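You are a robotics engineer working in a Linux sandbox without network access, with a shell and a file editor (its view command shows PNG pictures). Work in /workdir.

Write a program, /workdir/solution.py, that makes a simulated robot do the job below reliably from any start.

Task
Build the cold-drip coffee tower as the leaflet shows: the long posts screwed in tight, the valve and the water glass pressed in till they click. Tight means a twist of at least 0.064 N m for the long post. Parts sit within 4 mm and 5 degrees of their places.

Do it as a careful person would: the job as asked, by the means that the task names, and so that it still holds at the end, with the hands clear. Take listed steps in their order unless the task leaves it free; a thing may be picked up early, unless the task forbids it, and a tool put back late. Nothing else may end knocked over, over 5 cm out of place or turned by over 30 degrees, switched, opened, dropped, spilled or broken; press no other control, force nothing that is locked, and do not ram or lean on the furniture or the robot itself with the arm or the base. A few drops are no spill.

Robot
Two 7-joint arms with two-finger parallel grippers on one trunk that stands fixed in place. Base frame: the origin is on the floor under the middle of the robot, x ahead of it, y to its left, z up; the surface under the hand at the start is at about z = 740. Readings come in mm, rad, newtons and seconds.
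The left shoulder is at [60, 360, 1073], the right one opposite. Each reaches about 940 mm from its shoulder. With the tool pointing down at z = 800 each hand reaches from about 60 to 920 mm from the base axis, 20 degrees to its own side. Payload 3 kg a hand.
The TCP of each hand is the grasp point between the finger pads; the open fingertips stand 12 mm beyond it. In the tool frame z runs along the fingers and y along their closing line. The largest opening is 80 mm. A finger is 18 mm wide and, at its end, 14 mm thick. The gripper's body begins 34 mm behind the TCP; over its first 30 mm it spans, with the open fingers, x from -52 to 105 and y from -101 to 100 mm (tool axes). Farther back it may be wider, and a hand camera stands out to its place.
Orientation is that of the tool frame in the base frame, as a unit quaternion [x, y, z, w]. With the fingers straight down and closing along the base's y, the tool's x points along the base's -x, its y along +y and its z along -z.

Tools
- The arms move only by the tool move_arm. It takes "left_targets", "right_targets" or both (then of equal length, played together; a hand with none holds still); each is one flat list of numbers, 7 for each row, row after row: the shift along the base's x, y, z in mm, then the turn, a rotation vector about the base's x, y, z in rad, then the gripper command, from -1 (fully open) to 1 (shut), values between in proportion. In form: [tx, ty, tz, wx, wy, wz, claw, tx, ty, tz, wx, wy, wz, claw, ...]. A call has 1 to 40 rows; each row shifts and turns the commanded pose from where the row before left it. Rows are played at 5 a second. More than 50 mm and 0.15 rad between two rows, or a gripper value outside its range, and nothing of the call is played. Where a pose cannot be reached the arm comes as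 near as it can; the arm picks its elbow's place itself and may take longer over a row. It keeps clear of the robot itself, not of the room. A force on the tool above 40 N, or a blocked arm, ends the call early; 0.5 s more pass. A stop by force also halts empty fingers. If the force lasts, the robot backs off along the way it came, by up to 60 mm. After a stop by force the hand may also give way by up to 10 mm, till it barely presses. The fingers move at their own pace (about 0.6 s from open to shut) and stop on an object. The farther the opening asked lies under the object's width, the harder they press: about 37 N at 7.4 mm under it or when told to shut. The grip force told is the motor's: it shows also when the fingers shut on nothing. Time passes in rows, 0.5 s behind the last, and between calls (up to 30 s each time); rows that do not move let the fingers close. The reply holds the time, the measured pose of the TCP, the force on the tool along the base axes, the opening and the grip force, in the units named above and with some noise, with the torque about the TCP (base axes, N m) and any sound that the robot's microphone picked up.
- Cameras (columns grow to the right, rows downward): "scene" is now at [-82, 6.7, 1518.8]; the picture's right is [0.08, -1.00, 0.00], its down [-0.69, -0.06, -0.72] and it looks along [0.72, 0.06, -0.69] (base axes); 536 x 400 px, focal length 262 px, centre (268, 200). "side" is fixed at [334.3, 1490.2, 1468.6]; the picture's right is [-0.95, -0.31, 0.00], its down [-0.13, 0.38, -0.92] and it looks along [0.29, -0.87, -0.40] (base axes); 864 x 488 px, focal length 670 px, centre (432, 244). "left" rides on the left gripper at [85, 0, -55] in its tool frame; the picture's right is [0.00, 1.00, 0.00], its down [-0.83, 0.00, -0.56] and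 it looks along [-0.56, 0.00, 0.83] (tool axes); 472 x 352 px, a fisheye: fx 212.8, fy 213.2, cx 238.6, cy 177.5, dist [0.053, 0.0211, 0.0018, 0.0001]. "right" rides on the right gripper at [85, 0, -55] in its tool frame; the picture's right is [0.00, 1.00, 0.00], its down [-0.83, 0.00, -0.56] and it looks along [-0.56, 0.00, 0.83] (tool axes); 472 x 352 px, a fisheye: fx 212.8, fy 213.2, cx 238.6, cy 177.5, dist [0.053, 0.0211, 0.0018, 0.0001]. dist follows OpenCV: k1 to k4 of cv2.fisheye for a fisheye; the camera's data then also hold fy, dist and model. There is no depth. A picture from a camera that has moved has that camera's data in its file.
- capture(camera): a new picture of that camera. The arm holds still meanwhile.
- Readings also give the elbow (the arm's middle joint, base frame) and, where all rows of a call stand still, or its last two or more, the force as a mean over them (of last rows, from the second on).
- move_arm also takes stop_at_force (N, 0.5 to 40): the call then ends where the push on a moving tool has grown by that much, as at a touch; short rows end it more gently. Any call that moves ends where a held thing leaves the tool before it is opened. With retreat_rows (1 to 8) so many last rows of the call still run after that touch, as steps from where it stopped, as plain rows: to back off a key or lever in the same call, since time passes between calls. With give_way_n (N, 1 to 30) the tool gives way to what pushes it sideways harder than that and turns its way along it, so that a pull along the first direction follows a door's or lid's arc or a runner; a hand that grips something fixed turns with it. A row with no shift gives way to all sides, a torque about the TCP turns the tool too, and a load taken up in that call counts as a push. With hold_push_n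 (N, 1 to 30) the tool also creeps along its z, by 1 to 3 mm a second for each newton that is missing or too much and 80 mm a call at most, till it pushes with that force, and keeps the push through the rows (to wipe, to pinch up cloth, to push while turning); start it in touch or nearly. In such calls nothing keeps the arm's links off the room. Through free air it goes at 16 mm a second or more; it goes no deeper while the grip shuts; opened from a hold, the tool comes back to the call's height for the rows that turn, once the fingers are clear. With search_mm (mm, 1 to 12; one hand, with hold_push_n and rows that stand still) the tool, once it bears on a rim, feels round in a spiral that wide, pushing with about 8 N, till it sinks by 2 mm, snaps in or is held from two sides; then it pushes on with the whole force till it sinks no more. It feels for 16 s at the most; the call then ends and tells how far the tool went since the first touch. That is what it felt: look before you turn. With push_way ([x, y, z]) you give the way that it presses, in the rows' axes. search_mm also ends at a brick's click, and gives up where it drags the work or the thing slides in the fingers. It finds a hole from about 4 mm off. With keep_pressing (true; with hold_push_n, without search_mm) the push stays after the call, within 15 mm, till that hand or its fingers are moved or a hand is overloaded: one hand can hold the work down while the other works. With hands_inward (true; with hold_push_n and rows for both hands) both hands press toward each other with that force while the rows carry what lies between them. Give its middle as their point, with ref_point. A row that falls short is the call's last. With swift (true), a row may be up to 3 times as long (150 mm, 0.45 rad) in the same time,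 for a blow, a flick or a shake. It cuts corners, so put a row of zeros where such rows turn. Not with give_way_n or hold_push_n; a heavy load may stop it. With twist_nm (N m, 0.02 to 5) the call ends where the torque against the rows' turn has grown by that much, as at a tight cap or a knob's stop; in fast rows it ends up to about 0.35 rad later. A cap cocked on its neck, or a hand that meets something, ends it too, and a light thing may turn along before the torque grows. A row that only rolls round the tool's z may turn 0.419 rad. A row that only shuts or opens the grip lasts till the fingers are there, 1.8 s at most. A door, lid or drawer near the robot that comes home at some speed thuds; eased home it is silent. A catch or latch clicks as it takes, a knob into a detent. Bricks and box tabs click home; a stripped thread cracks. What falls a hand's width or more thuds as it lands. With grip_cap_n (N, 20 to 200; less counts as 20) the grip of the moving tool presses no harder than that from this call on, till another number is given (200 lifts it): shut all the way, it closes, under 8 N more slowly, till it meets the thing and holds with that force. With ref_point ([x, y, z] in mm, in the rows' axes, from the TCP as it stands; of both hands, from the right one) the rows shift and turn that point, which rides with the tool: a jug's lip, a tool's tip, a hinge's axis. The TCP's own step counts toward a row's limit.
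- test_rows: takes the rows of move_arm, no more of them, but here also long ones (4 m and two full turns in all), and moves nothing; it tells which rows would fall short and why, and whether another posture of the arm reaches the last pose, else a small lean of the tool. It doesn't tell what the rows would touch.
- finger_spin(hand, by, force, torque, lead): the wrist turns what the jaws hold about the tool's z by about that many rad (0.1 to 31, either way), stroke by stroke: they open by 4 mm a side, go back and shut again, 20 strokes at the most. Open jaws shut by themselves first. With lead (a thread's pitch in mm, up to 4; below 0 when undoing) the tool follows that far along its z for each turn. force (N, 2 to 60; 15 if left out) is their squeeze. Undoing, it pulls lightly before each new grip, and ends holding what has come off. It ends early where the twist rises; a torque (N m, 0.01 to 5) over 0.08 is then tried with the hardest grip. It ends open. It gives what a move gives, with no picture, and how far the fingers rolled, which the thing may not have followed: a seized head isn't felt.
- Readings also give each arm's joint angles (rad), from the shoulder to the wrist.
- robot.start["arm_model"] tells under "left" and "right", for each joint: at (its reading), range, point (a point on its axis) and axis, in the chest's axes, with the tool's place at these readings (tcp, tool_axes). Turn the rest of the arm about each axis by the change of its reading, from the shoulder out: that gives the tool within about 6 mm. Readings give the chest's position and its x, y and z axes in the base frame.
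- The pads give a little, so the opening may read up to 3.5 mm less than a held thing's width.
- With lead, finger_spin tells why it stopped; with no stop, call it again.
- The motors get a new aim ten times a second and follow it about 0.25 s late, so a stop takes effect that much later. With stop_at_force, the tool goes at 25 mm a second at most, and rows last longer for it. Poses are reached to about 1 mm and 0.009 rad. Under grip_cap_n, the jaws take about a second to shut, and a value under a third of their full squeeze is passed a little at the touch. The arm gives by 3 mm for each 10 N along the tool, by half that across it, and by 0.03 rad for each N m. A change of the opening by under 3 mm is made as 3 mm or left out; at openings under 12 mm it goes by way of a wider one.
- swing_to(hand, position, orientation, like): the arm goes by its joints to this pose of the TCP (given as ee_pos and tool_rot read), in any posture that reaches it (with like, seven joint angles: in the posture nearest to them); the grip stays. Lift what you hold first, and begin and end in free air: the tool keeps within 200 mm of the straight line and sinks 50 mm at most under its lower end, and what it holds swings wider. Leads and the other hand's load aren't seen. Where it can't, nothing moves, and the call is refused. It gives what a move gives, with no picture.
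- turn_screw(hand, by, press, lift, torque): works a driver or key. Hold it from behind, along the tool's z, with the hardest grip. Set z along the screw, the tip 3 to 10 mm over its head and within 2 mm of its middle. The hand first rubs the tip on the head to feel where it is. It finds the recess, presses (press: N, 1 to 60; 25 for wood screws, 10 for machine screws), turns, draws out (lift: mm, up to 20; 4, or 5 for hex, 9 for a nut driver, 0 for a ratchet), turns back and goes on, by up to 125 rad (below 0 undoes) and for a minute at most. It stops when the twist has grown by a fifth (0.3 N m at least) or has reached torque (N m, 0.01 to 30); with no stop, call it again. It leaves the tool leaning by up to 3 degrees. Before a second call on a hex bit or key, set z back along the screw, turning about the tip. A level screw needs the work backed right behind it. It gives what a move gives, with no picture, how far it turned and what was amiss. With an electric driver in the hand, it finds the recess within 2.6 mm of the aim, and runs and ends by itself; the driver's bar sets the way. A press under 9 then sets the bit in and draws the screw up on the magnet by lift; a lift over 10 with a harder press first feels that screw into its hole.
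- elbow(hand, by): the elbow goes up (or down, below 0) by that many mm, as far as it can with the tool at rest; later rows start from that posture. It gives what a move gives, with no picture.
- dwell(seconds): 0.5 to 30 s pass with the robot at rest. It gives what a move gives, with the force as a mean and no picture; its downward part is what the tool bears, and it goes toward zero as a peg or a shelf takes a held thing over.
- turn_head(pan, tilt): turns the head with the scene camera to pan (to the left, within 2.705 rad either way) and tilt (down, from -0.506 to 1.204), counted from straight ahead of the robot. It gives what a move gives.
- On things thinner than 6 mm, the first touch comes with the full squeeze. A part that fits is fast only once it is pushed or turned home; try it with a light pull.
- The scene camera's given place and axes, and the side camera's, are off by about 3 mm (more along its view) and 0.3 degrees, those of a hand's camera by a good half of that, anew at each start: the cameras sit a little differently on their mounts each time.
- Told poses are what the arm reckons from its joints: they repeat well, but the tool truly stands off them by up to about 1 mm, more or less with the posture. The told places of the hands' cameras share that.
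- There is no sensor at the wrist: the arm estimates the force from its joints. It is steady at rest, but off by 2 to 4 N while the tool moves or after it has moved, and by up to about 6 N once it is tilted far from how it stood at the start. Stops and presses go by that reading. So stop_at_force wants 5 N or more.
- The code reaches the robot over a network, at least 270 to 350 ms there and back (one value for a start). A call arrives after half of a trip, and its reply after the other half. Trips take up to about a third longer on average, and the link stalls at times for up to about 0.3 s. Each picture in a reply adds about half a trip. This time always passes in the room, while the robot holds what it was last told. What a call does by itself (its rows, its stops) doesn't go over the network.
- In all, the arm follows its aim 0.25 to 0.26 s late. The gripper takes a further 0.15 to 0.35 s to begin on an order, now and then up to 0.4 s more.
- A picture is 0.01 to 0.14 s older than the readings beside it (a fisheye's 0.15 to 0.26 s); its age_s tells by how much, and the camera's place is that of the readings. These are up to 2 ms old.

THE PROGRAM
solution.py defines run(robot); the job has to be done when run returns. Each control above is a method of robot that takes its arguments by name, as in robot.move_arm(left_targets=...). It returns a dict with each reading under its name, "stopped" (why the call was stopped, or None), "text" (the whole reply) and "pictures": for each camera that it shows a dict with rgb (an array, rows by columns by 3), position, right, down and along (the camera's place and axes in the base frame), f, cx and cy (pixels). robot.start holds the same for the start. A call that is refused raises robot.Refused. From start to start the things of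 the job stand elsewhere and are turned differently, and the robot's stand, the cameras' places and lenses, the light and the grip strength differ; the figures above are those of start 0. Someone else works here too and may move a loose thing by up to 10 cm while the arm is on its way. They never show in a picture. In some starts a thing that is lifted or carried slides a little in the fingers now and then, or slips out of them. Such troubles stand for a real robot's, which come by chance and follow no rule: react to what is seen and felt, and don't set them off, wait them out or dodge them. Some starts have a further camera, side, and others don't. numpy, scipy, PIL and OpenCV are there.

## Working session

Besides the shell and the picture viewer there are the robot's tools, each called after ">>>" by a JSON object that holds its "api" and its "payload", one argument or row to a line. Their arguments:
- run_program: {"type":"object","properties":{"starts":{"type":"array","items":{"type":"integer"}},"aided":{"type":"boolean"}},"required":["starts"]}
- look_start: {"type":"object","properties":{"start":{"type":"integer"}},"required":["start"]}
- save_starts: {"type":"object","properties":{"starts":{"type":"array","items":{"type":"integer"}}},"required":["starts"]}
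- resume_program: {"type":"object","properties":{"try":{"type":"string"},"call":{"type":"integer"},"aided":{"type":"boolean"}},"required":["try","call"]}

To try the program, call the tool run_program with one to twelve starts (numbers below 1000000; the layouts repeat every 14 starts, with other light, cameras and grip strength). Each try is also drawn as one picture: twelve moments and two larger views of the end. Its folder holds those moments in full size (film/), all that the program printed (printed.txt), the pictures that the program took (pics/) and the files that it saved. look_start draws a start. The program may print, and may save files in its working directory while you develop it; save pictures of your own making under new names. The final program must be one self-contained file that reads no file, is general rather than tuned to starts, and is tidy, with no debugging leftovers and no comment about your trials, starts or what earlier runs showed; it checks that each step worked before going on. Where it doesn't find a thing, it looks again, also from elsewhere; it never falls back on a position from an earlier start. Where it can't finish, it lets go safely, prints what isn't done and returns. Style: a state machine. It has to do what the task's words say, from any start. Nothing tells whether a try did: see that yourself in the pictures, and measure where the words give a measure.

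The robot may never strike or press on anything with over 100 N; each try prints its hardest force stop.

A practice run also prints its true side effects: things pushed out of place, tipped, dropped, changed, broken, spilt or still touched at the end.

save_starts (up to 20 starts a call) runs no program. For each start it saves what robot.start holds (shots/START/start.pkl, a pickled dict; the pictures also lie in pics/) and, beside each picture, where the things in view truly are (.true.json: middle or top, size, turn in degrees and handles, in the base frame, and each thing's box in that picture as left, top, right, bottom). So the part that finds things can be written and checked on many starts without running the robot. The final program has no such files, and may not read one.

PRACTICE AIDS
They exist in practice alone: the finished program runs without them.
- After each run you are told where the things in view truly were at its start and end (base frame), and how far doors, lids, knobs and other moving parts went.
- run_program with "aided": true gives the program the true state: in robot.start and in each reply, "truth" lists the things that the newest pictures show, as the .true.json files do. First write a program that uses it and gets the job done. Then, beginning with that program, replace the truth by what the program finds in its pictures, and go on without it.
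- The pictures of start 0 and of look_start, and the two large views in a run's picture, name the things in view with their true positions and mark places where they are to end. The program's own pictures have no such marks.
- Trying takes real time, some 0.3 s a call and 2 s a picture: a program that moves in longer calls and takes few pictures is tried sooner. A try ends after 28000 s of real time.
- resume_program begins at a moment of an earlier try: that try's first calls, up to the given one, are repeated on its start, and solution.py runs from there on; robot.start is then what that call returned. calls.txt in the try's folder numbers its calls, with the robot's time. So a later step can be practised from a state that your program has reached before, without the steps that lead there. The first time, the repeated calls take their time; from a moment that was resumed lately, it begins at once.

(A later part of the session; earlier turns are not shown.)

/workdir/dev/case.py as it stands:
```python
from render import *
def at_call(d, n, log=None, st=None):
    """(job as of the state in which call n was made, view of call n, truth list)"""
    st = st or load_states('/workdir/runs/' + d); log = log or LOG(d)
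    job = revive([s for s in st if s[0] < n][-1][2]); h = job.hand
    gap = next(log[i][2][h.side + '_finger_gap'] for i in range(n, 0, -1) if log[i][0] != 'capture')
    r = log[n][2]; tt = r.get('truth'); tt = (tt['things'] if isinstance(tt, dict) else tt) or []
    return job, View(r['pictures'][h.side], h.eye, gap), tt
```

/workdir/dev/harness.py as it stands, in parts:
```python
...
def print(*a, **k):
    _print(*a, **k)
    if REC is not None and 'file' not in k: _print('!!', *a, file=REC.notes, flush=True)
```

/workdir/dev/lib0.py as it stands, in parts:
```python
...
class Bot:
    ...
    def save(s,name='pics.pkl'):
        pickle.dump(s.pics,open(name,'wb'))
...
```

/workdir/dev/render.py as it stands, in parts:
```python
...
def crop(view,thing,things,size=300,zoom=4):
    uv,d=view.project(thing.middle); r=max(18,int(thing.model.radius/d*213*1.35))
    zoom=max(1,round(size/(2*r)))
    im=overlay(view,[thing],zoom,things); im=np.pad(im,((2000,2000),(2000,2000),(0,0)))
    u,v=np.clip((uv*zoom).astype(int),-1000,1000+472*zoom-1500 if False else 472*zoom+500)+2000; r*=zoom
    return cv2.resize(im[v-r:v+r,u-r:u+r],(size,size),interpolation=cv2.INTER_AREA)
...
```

View /workdir/runs/036_start110/film.png

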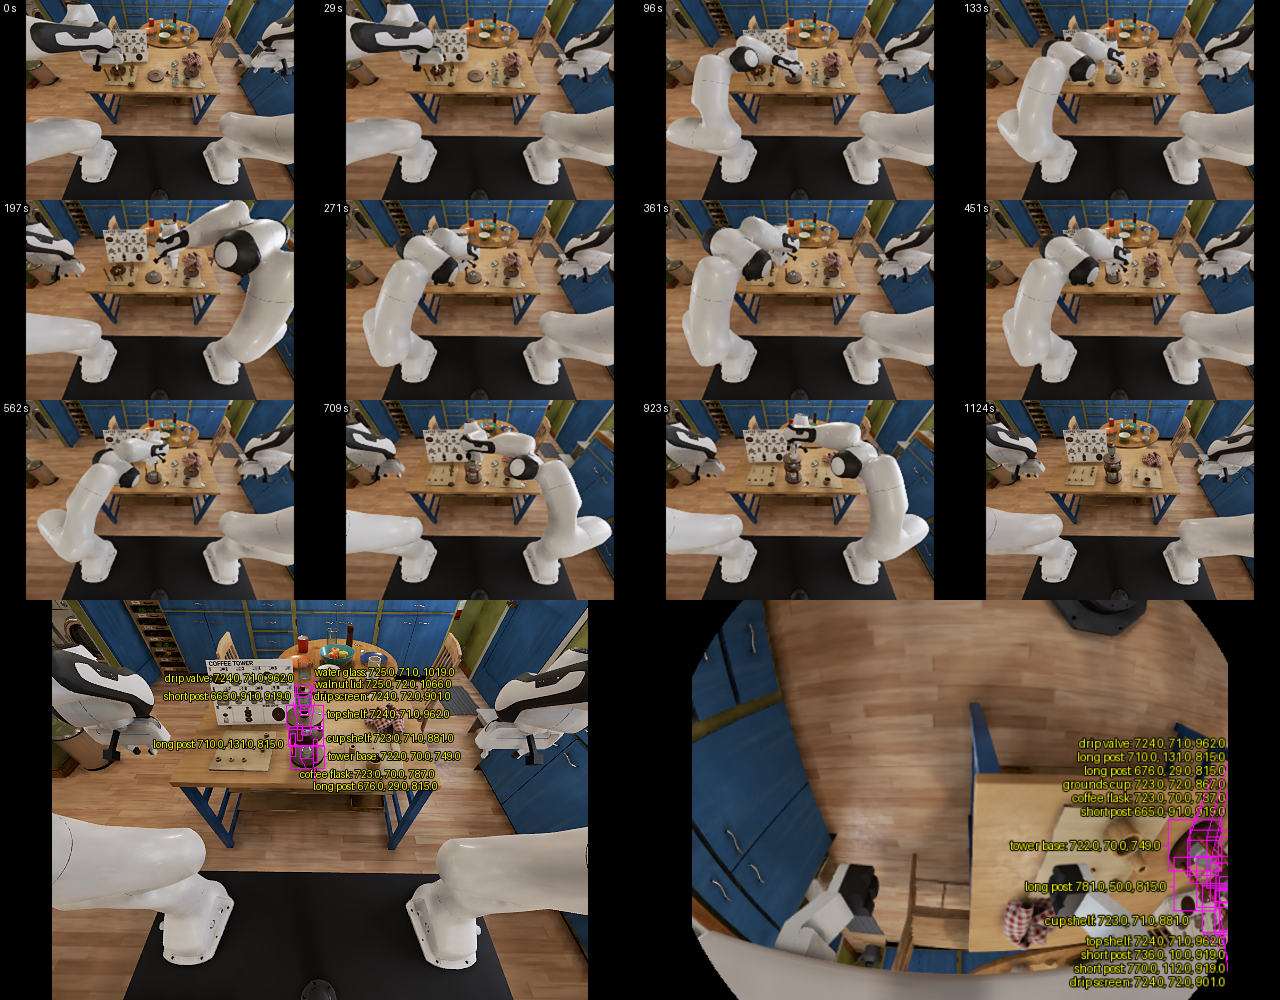

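```bash
cd /workdir; cat > /tmp/ends.py <<'EOF'
import numpy as np
# true end positions as printed by the run: base(x,y,turn), cup shelf, top shelf, flask, cup, screen, lid, valve, glass, 3 short, 3 long
E = {
106: [(703,-24,-98),(702,-23),(703,-22),(702,-24),(702,-23),(702,-22),(703,-22),(703,-23),(703,-23),(641,-14),(725,-80),(741,26),(764,-33),(664,-72),(680,34)],
107: [(743,103,-71),(742,104),(742,104),(743,104),(742,103),(742,104),(741,103),(742,104),(742,104),(754,165),(683,84),(789,63),(731,43),(696,144),(802,123)],
108: [(691,67,-98),(691,68),(692,67),(691,67),(690,67),(691,67),(691,67),(692,67),(692,67),(629,75),(715,10),(729,117),(752,59),(653,18),(668,125)],
109: [(706,3,-77),(706,3),(706,3),(707,4),(706,3),(706,4),(706,2),(706,3),(706,3),(724,62),(645,-11),(748,-42),(688,-56),(664,49),(766,17)],
110: [(722,70,-109),(723,71),(724,71),(723,70),(723,72),(724,72),(725,72),(724,71),(725,71),(665,91),(736,10),(770,112),(781,50),(676,29),(710,131)],
111: [(736,105,-112),(737,106),(737,106),(736,105),(737,107),(738,107),(738,106),(737,106),(737,106),(679,128),(746,44),(785,145),(794,82),(688,67),(727,167)],
112: [(707,111,-92),(706,112),(706,111),(707,111),(705,111),(705,112),(707,111),(706,111),(706,111),(739,165),(644,114),(735,57),(674,59),(677,166),(769,109)],
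113: [(725,85,-98),(725,86),(726,85),(724,85),(725,86),(726,86),(727,85),(726,85),(726,85),(664,95),(748,28),(764,134),(786,76),(686,36),(702,143)],
114: [(739,72,-68),(740,72),(741,72),(739,72),(740,71),(741,72),(742,72),(741,72),(741,72),(749,134),(682,49),(789,34),(731,10),(690,110),(796,95)],
115: [(736,123,-103),(736,123),(737,124),(735,124),(736,123),(737,124),(737,122),(737,123),(737,123),(676,138),(754,63),(779,168),(796,109),(693,78),(718,183)],
}
names = 'cupshelf topshelf flask cup screen lid valve glass'.split()
for s, e in E.items():
    b = np.array(e[0][:2], float); a = np.radians(e[0][2])
    off = np.linalg.norm(np.array(e[1:9]) - b, axis=1)
    holes = np.array([b + 62*np.array([np.cos(t), np.sin(t)]) for t in a + np.radians(30 + 60*np.arange(6))])
    posts = [np.linalg.norm(holes - p, axis=1).min() for p in e[9:]]
    print(s, 'worst centred part %.1f (%s)' % (off.max(), names[off.argmax()]), 'worst post %.1f' % max(posts))
EOF
python3 /tmp/ends.py
./py - <<'EOF'
from case import *
import glob, os
for d in sorted(glob.glob('/workdir/runs/03[35]_start*')):
    try: log = LOG(os.path.basename(d))
    except Exception as e: continue
    last = {}
    for c in log[::-1]:
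        r = c[2]
        if not isinstance(r, dict): continue
        tt = r.get('truth'); tt = (tt['things'] if isinstance(tt, dict) else tt) or []
        for t in tt:
            last.setdefault(t['name'], t)
        if 'walnut lid' in last and 'tower base' in last and 'water glass' in last: break
    m = lambda n: np.array(last[n]['middle'])
    print(os.path.basename(d), 'lid-base', (m('walnut lid')-m('tower base')).round(1), 'lid-glass', (m('walnut lid')-m('water glass')).round(1))
EOF
```

```text
106 worst centred part 2.2 (screen) worst post 1.9
107 worst centred part 2.0 (lid) worst post 1.8
108 worst centred part 1.0 (cupshelf) worst post 1.2
109 worst centred part 1.4 (flask) worst post 0.7
110 worst centred part 3.6 (lid) worst post 2.3
111 worst centred part 2.8 (screen) worst post 1.8
112 worst centred part 2.2 (screen) worst post 1.7
113 worst centred part 2.0 (lid) worst post 1.4
114 worst centred part 3.0 (lid) worst post 1.5
115 worst centred part 1.4 (topshelf) worst post 1.1Traceback (most recent call last):
  File "<stdin>", line 15, in <module>
  File "<stdin>", line 14, in <lambda>
KeyError: 'middle'
```

View /workdir/runs/036_start114/film.png

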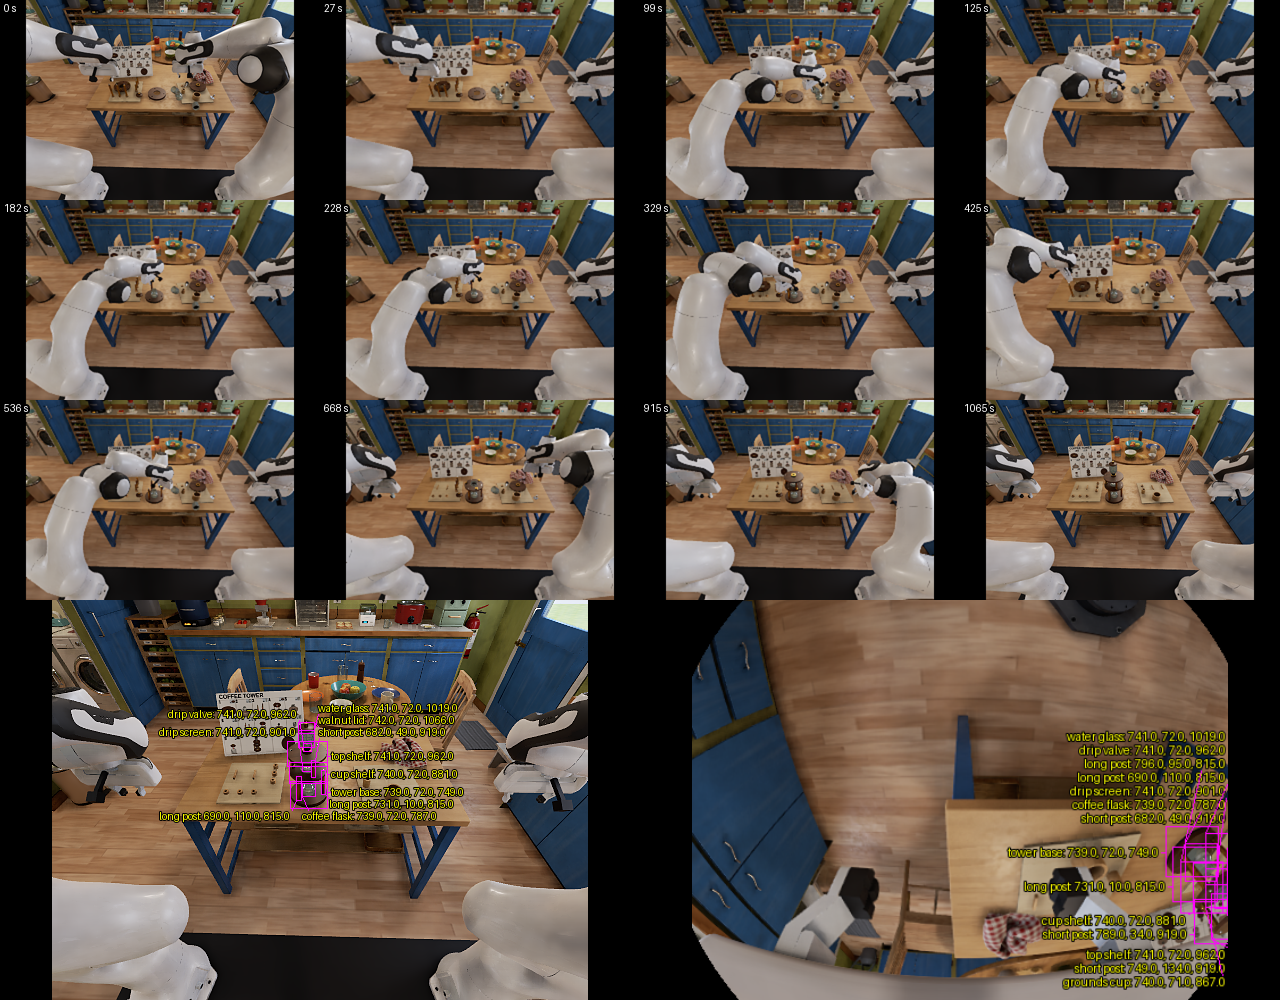

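```bash
cd /workdir; python3 - <<'EOF'
from PIL import Image
import glob
tiles = []
for s in (106,107,108,109,111,112,113,115,110,114):
    f = sorted(glob.glob(f'/workdir/runs/036_start{s}/film/11_*.png'))[0]
    im = Image.open(f).convert('RGB'); w,h = im.size
    tiles.append(im.crop((int(w*.2), int(h*.08), int(w*.82), int(h*.62))).resize((498,324), Image.LANCZOS))
sheet = Image.new('RGB', (498*3, 324*4))
for i,t in enumerate(tiles): sheet.paste(t, (498*(i%3), 324*(i//3)))
sheet.save('/workdir/pics/ends_036.png'); print(w,h)
EOF
./py - <<'EOF'
from case import *
log = LOG('035_start95')
for c in log[::-1]:
    r = c[2]
    tt = r.get('truth'); tt = (tt['things'] if isinstance(tt, dict) else tt) or []
    if tt: print(tt[0]); break
EOF
```

```text
640 400
{'name': 'tower base', 'centre': [704.0, 1.0, 749.0], 'size': [160.0, 160.0, 18.0], 'yaw': -78.0, 'tilt': 0, 'foot_top_z': [740.0, 758.0]}
```

View /workdir/pics/ends_036.png

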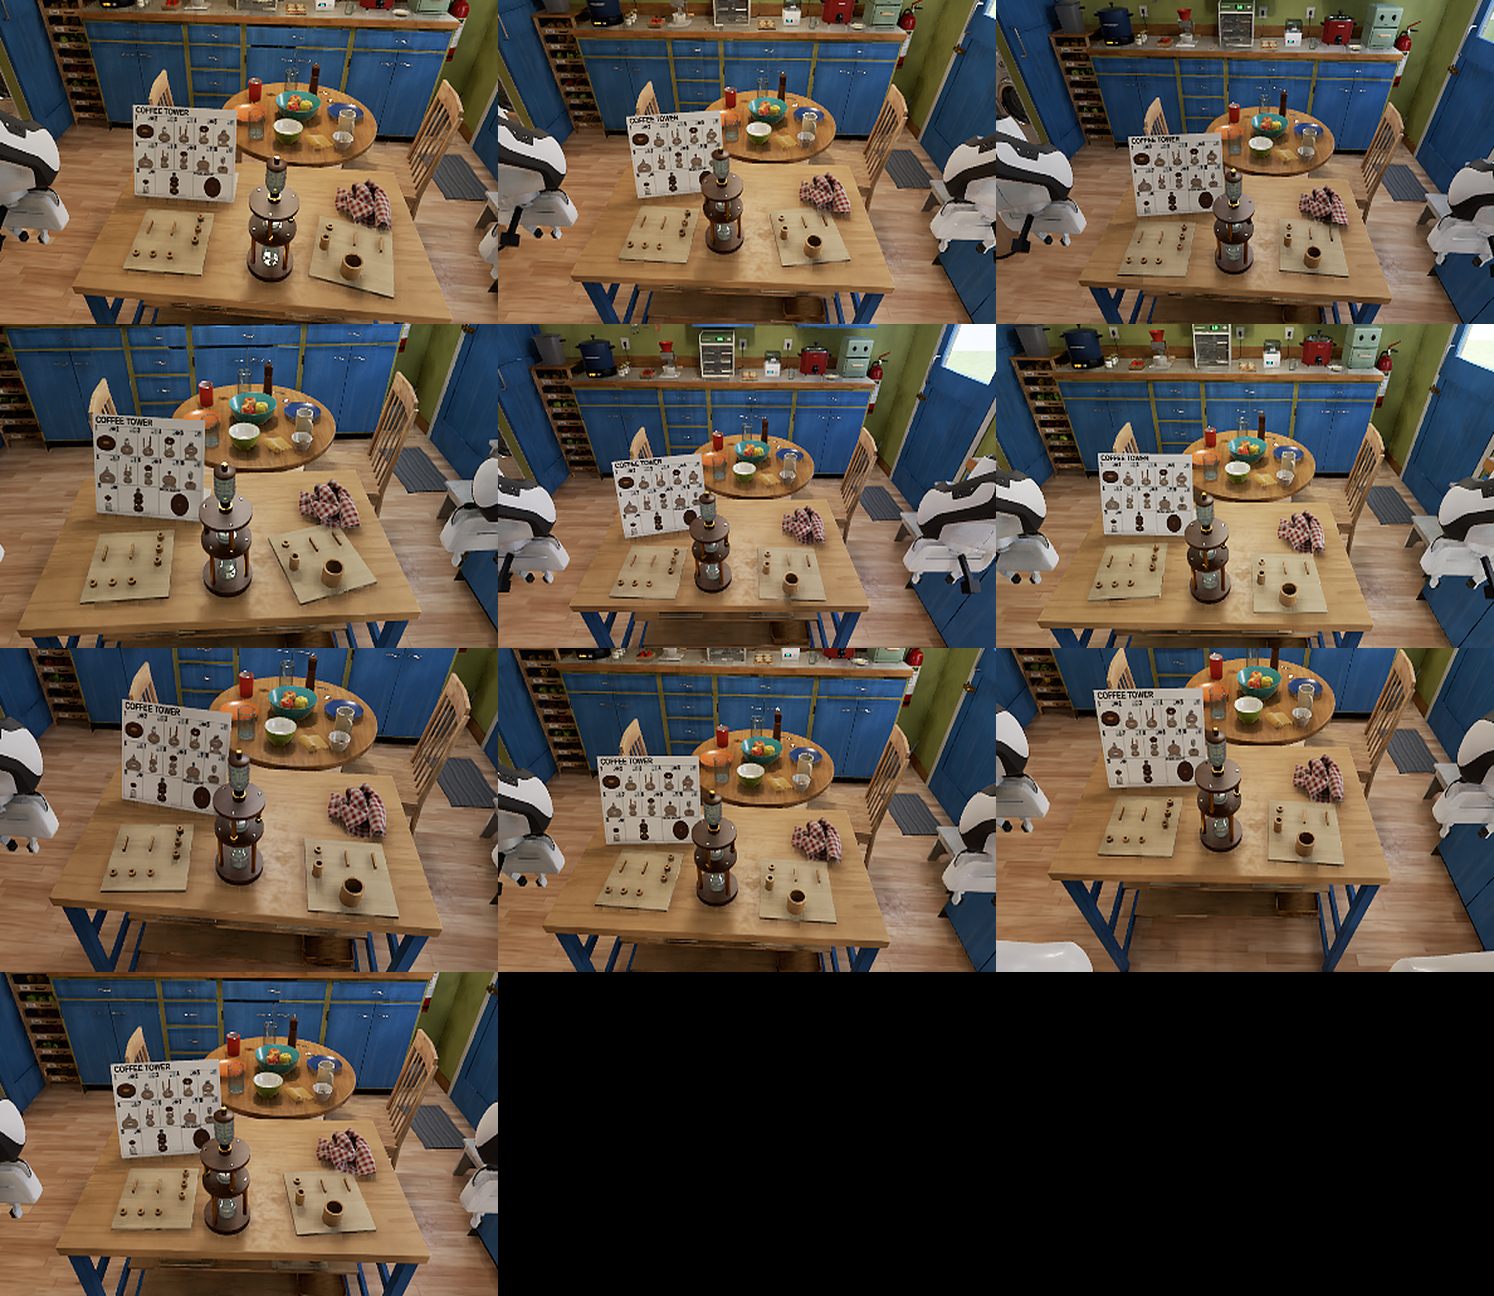

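```bash
cd /workdir; cmp solution.py runs/036_start106/solution.py && echo "identical to the tested file"; grep -n "open(\|np.load\|imread\|pickle\|truth\|DEBUG" solution.py; grep -n "#" solution.py | grep -v -- "-----" | head; grep -n -i "trial\|earlier run\|start [0-9]" solution.py; grep -n "print(" solution.py
```

```text
identical to the tested file
341:# A long post's thread: its length, its pitch, the turn through which it surely runs free, and the twist when tight.
366:# The slants (degrees) at which a part may be let go on a flat top, and those at which it then comes to rest.
370:# The hand, in the tool's frame: its widest opening, the one under which it is empty, and its pads' corners in x and z.
384:# Each material's look as a mix of (share, brightness, warmth, greenness, and the spread of these three),
385:# all as logarithms against the table top's colour.
1070:# Balls round the forearm, which bulges inward: the share of the way from wrist to elbow, how far aside, the radius.
1257:# Where a part may be held: a stretch of its axis, its width there, and how far off the axis the grip's middle is.
1263:# The parts that roll when they lie on their side: the height of the middle of their round wall, and its radius.
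1265:# The fingers' play round a part, the height at which a post is turned, and the slant at which a part is seen end on.
1762:                print(f'{self.name}: {trouble}')
2234:        print('Not done: ' + ', '.join(left) if left else 'The tower is built.')
```

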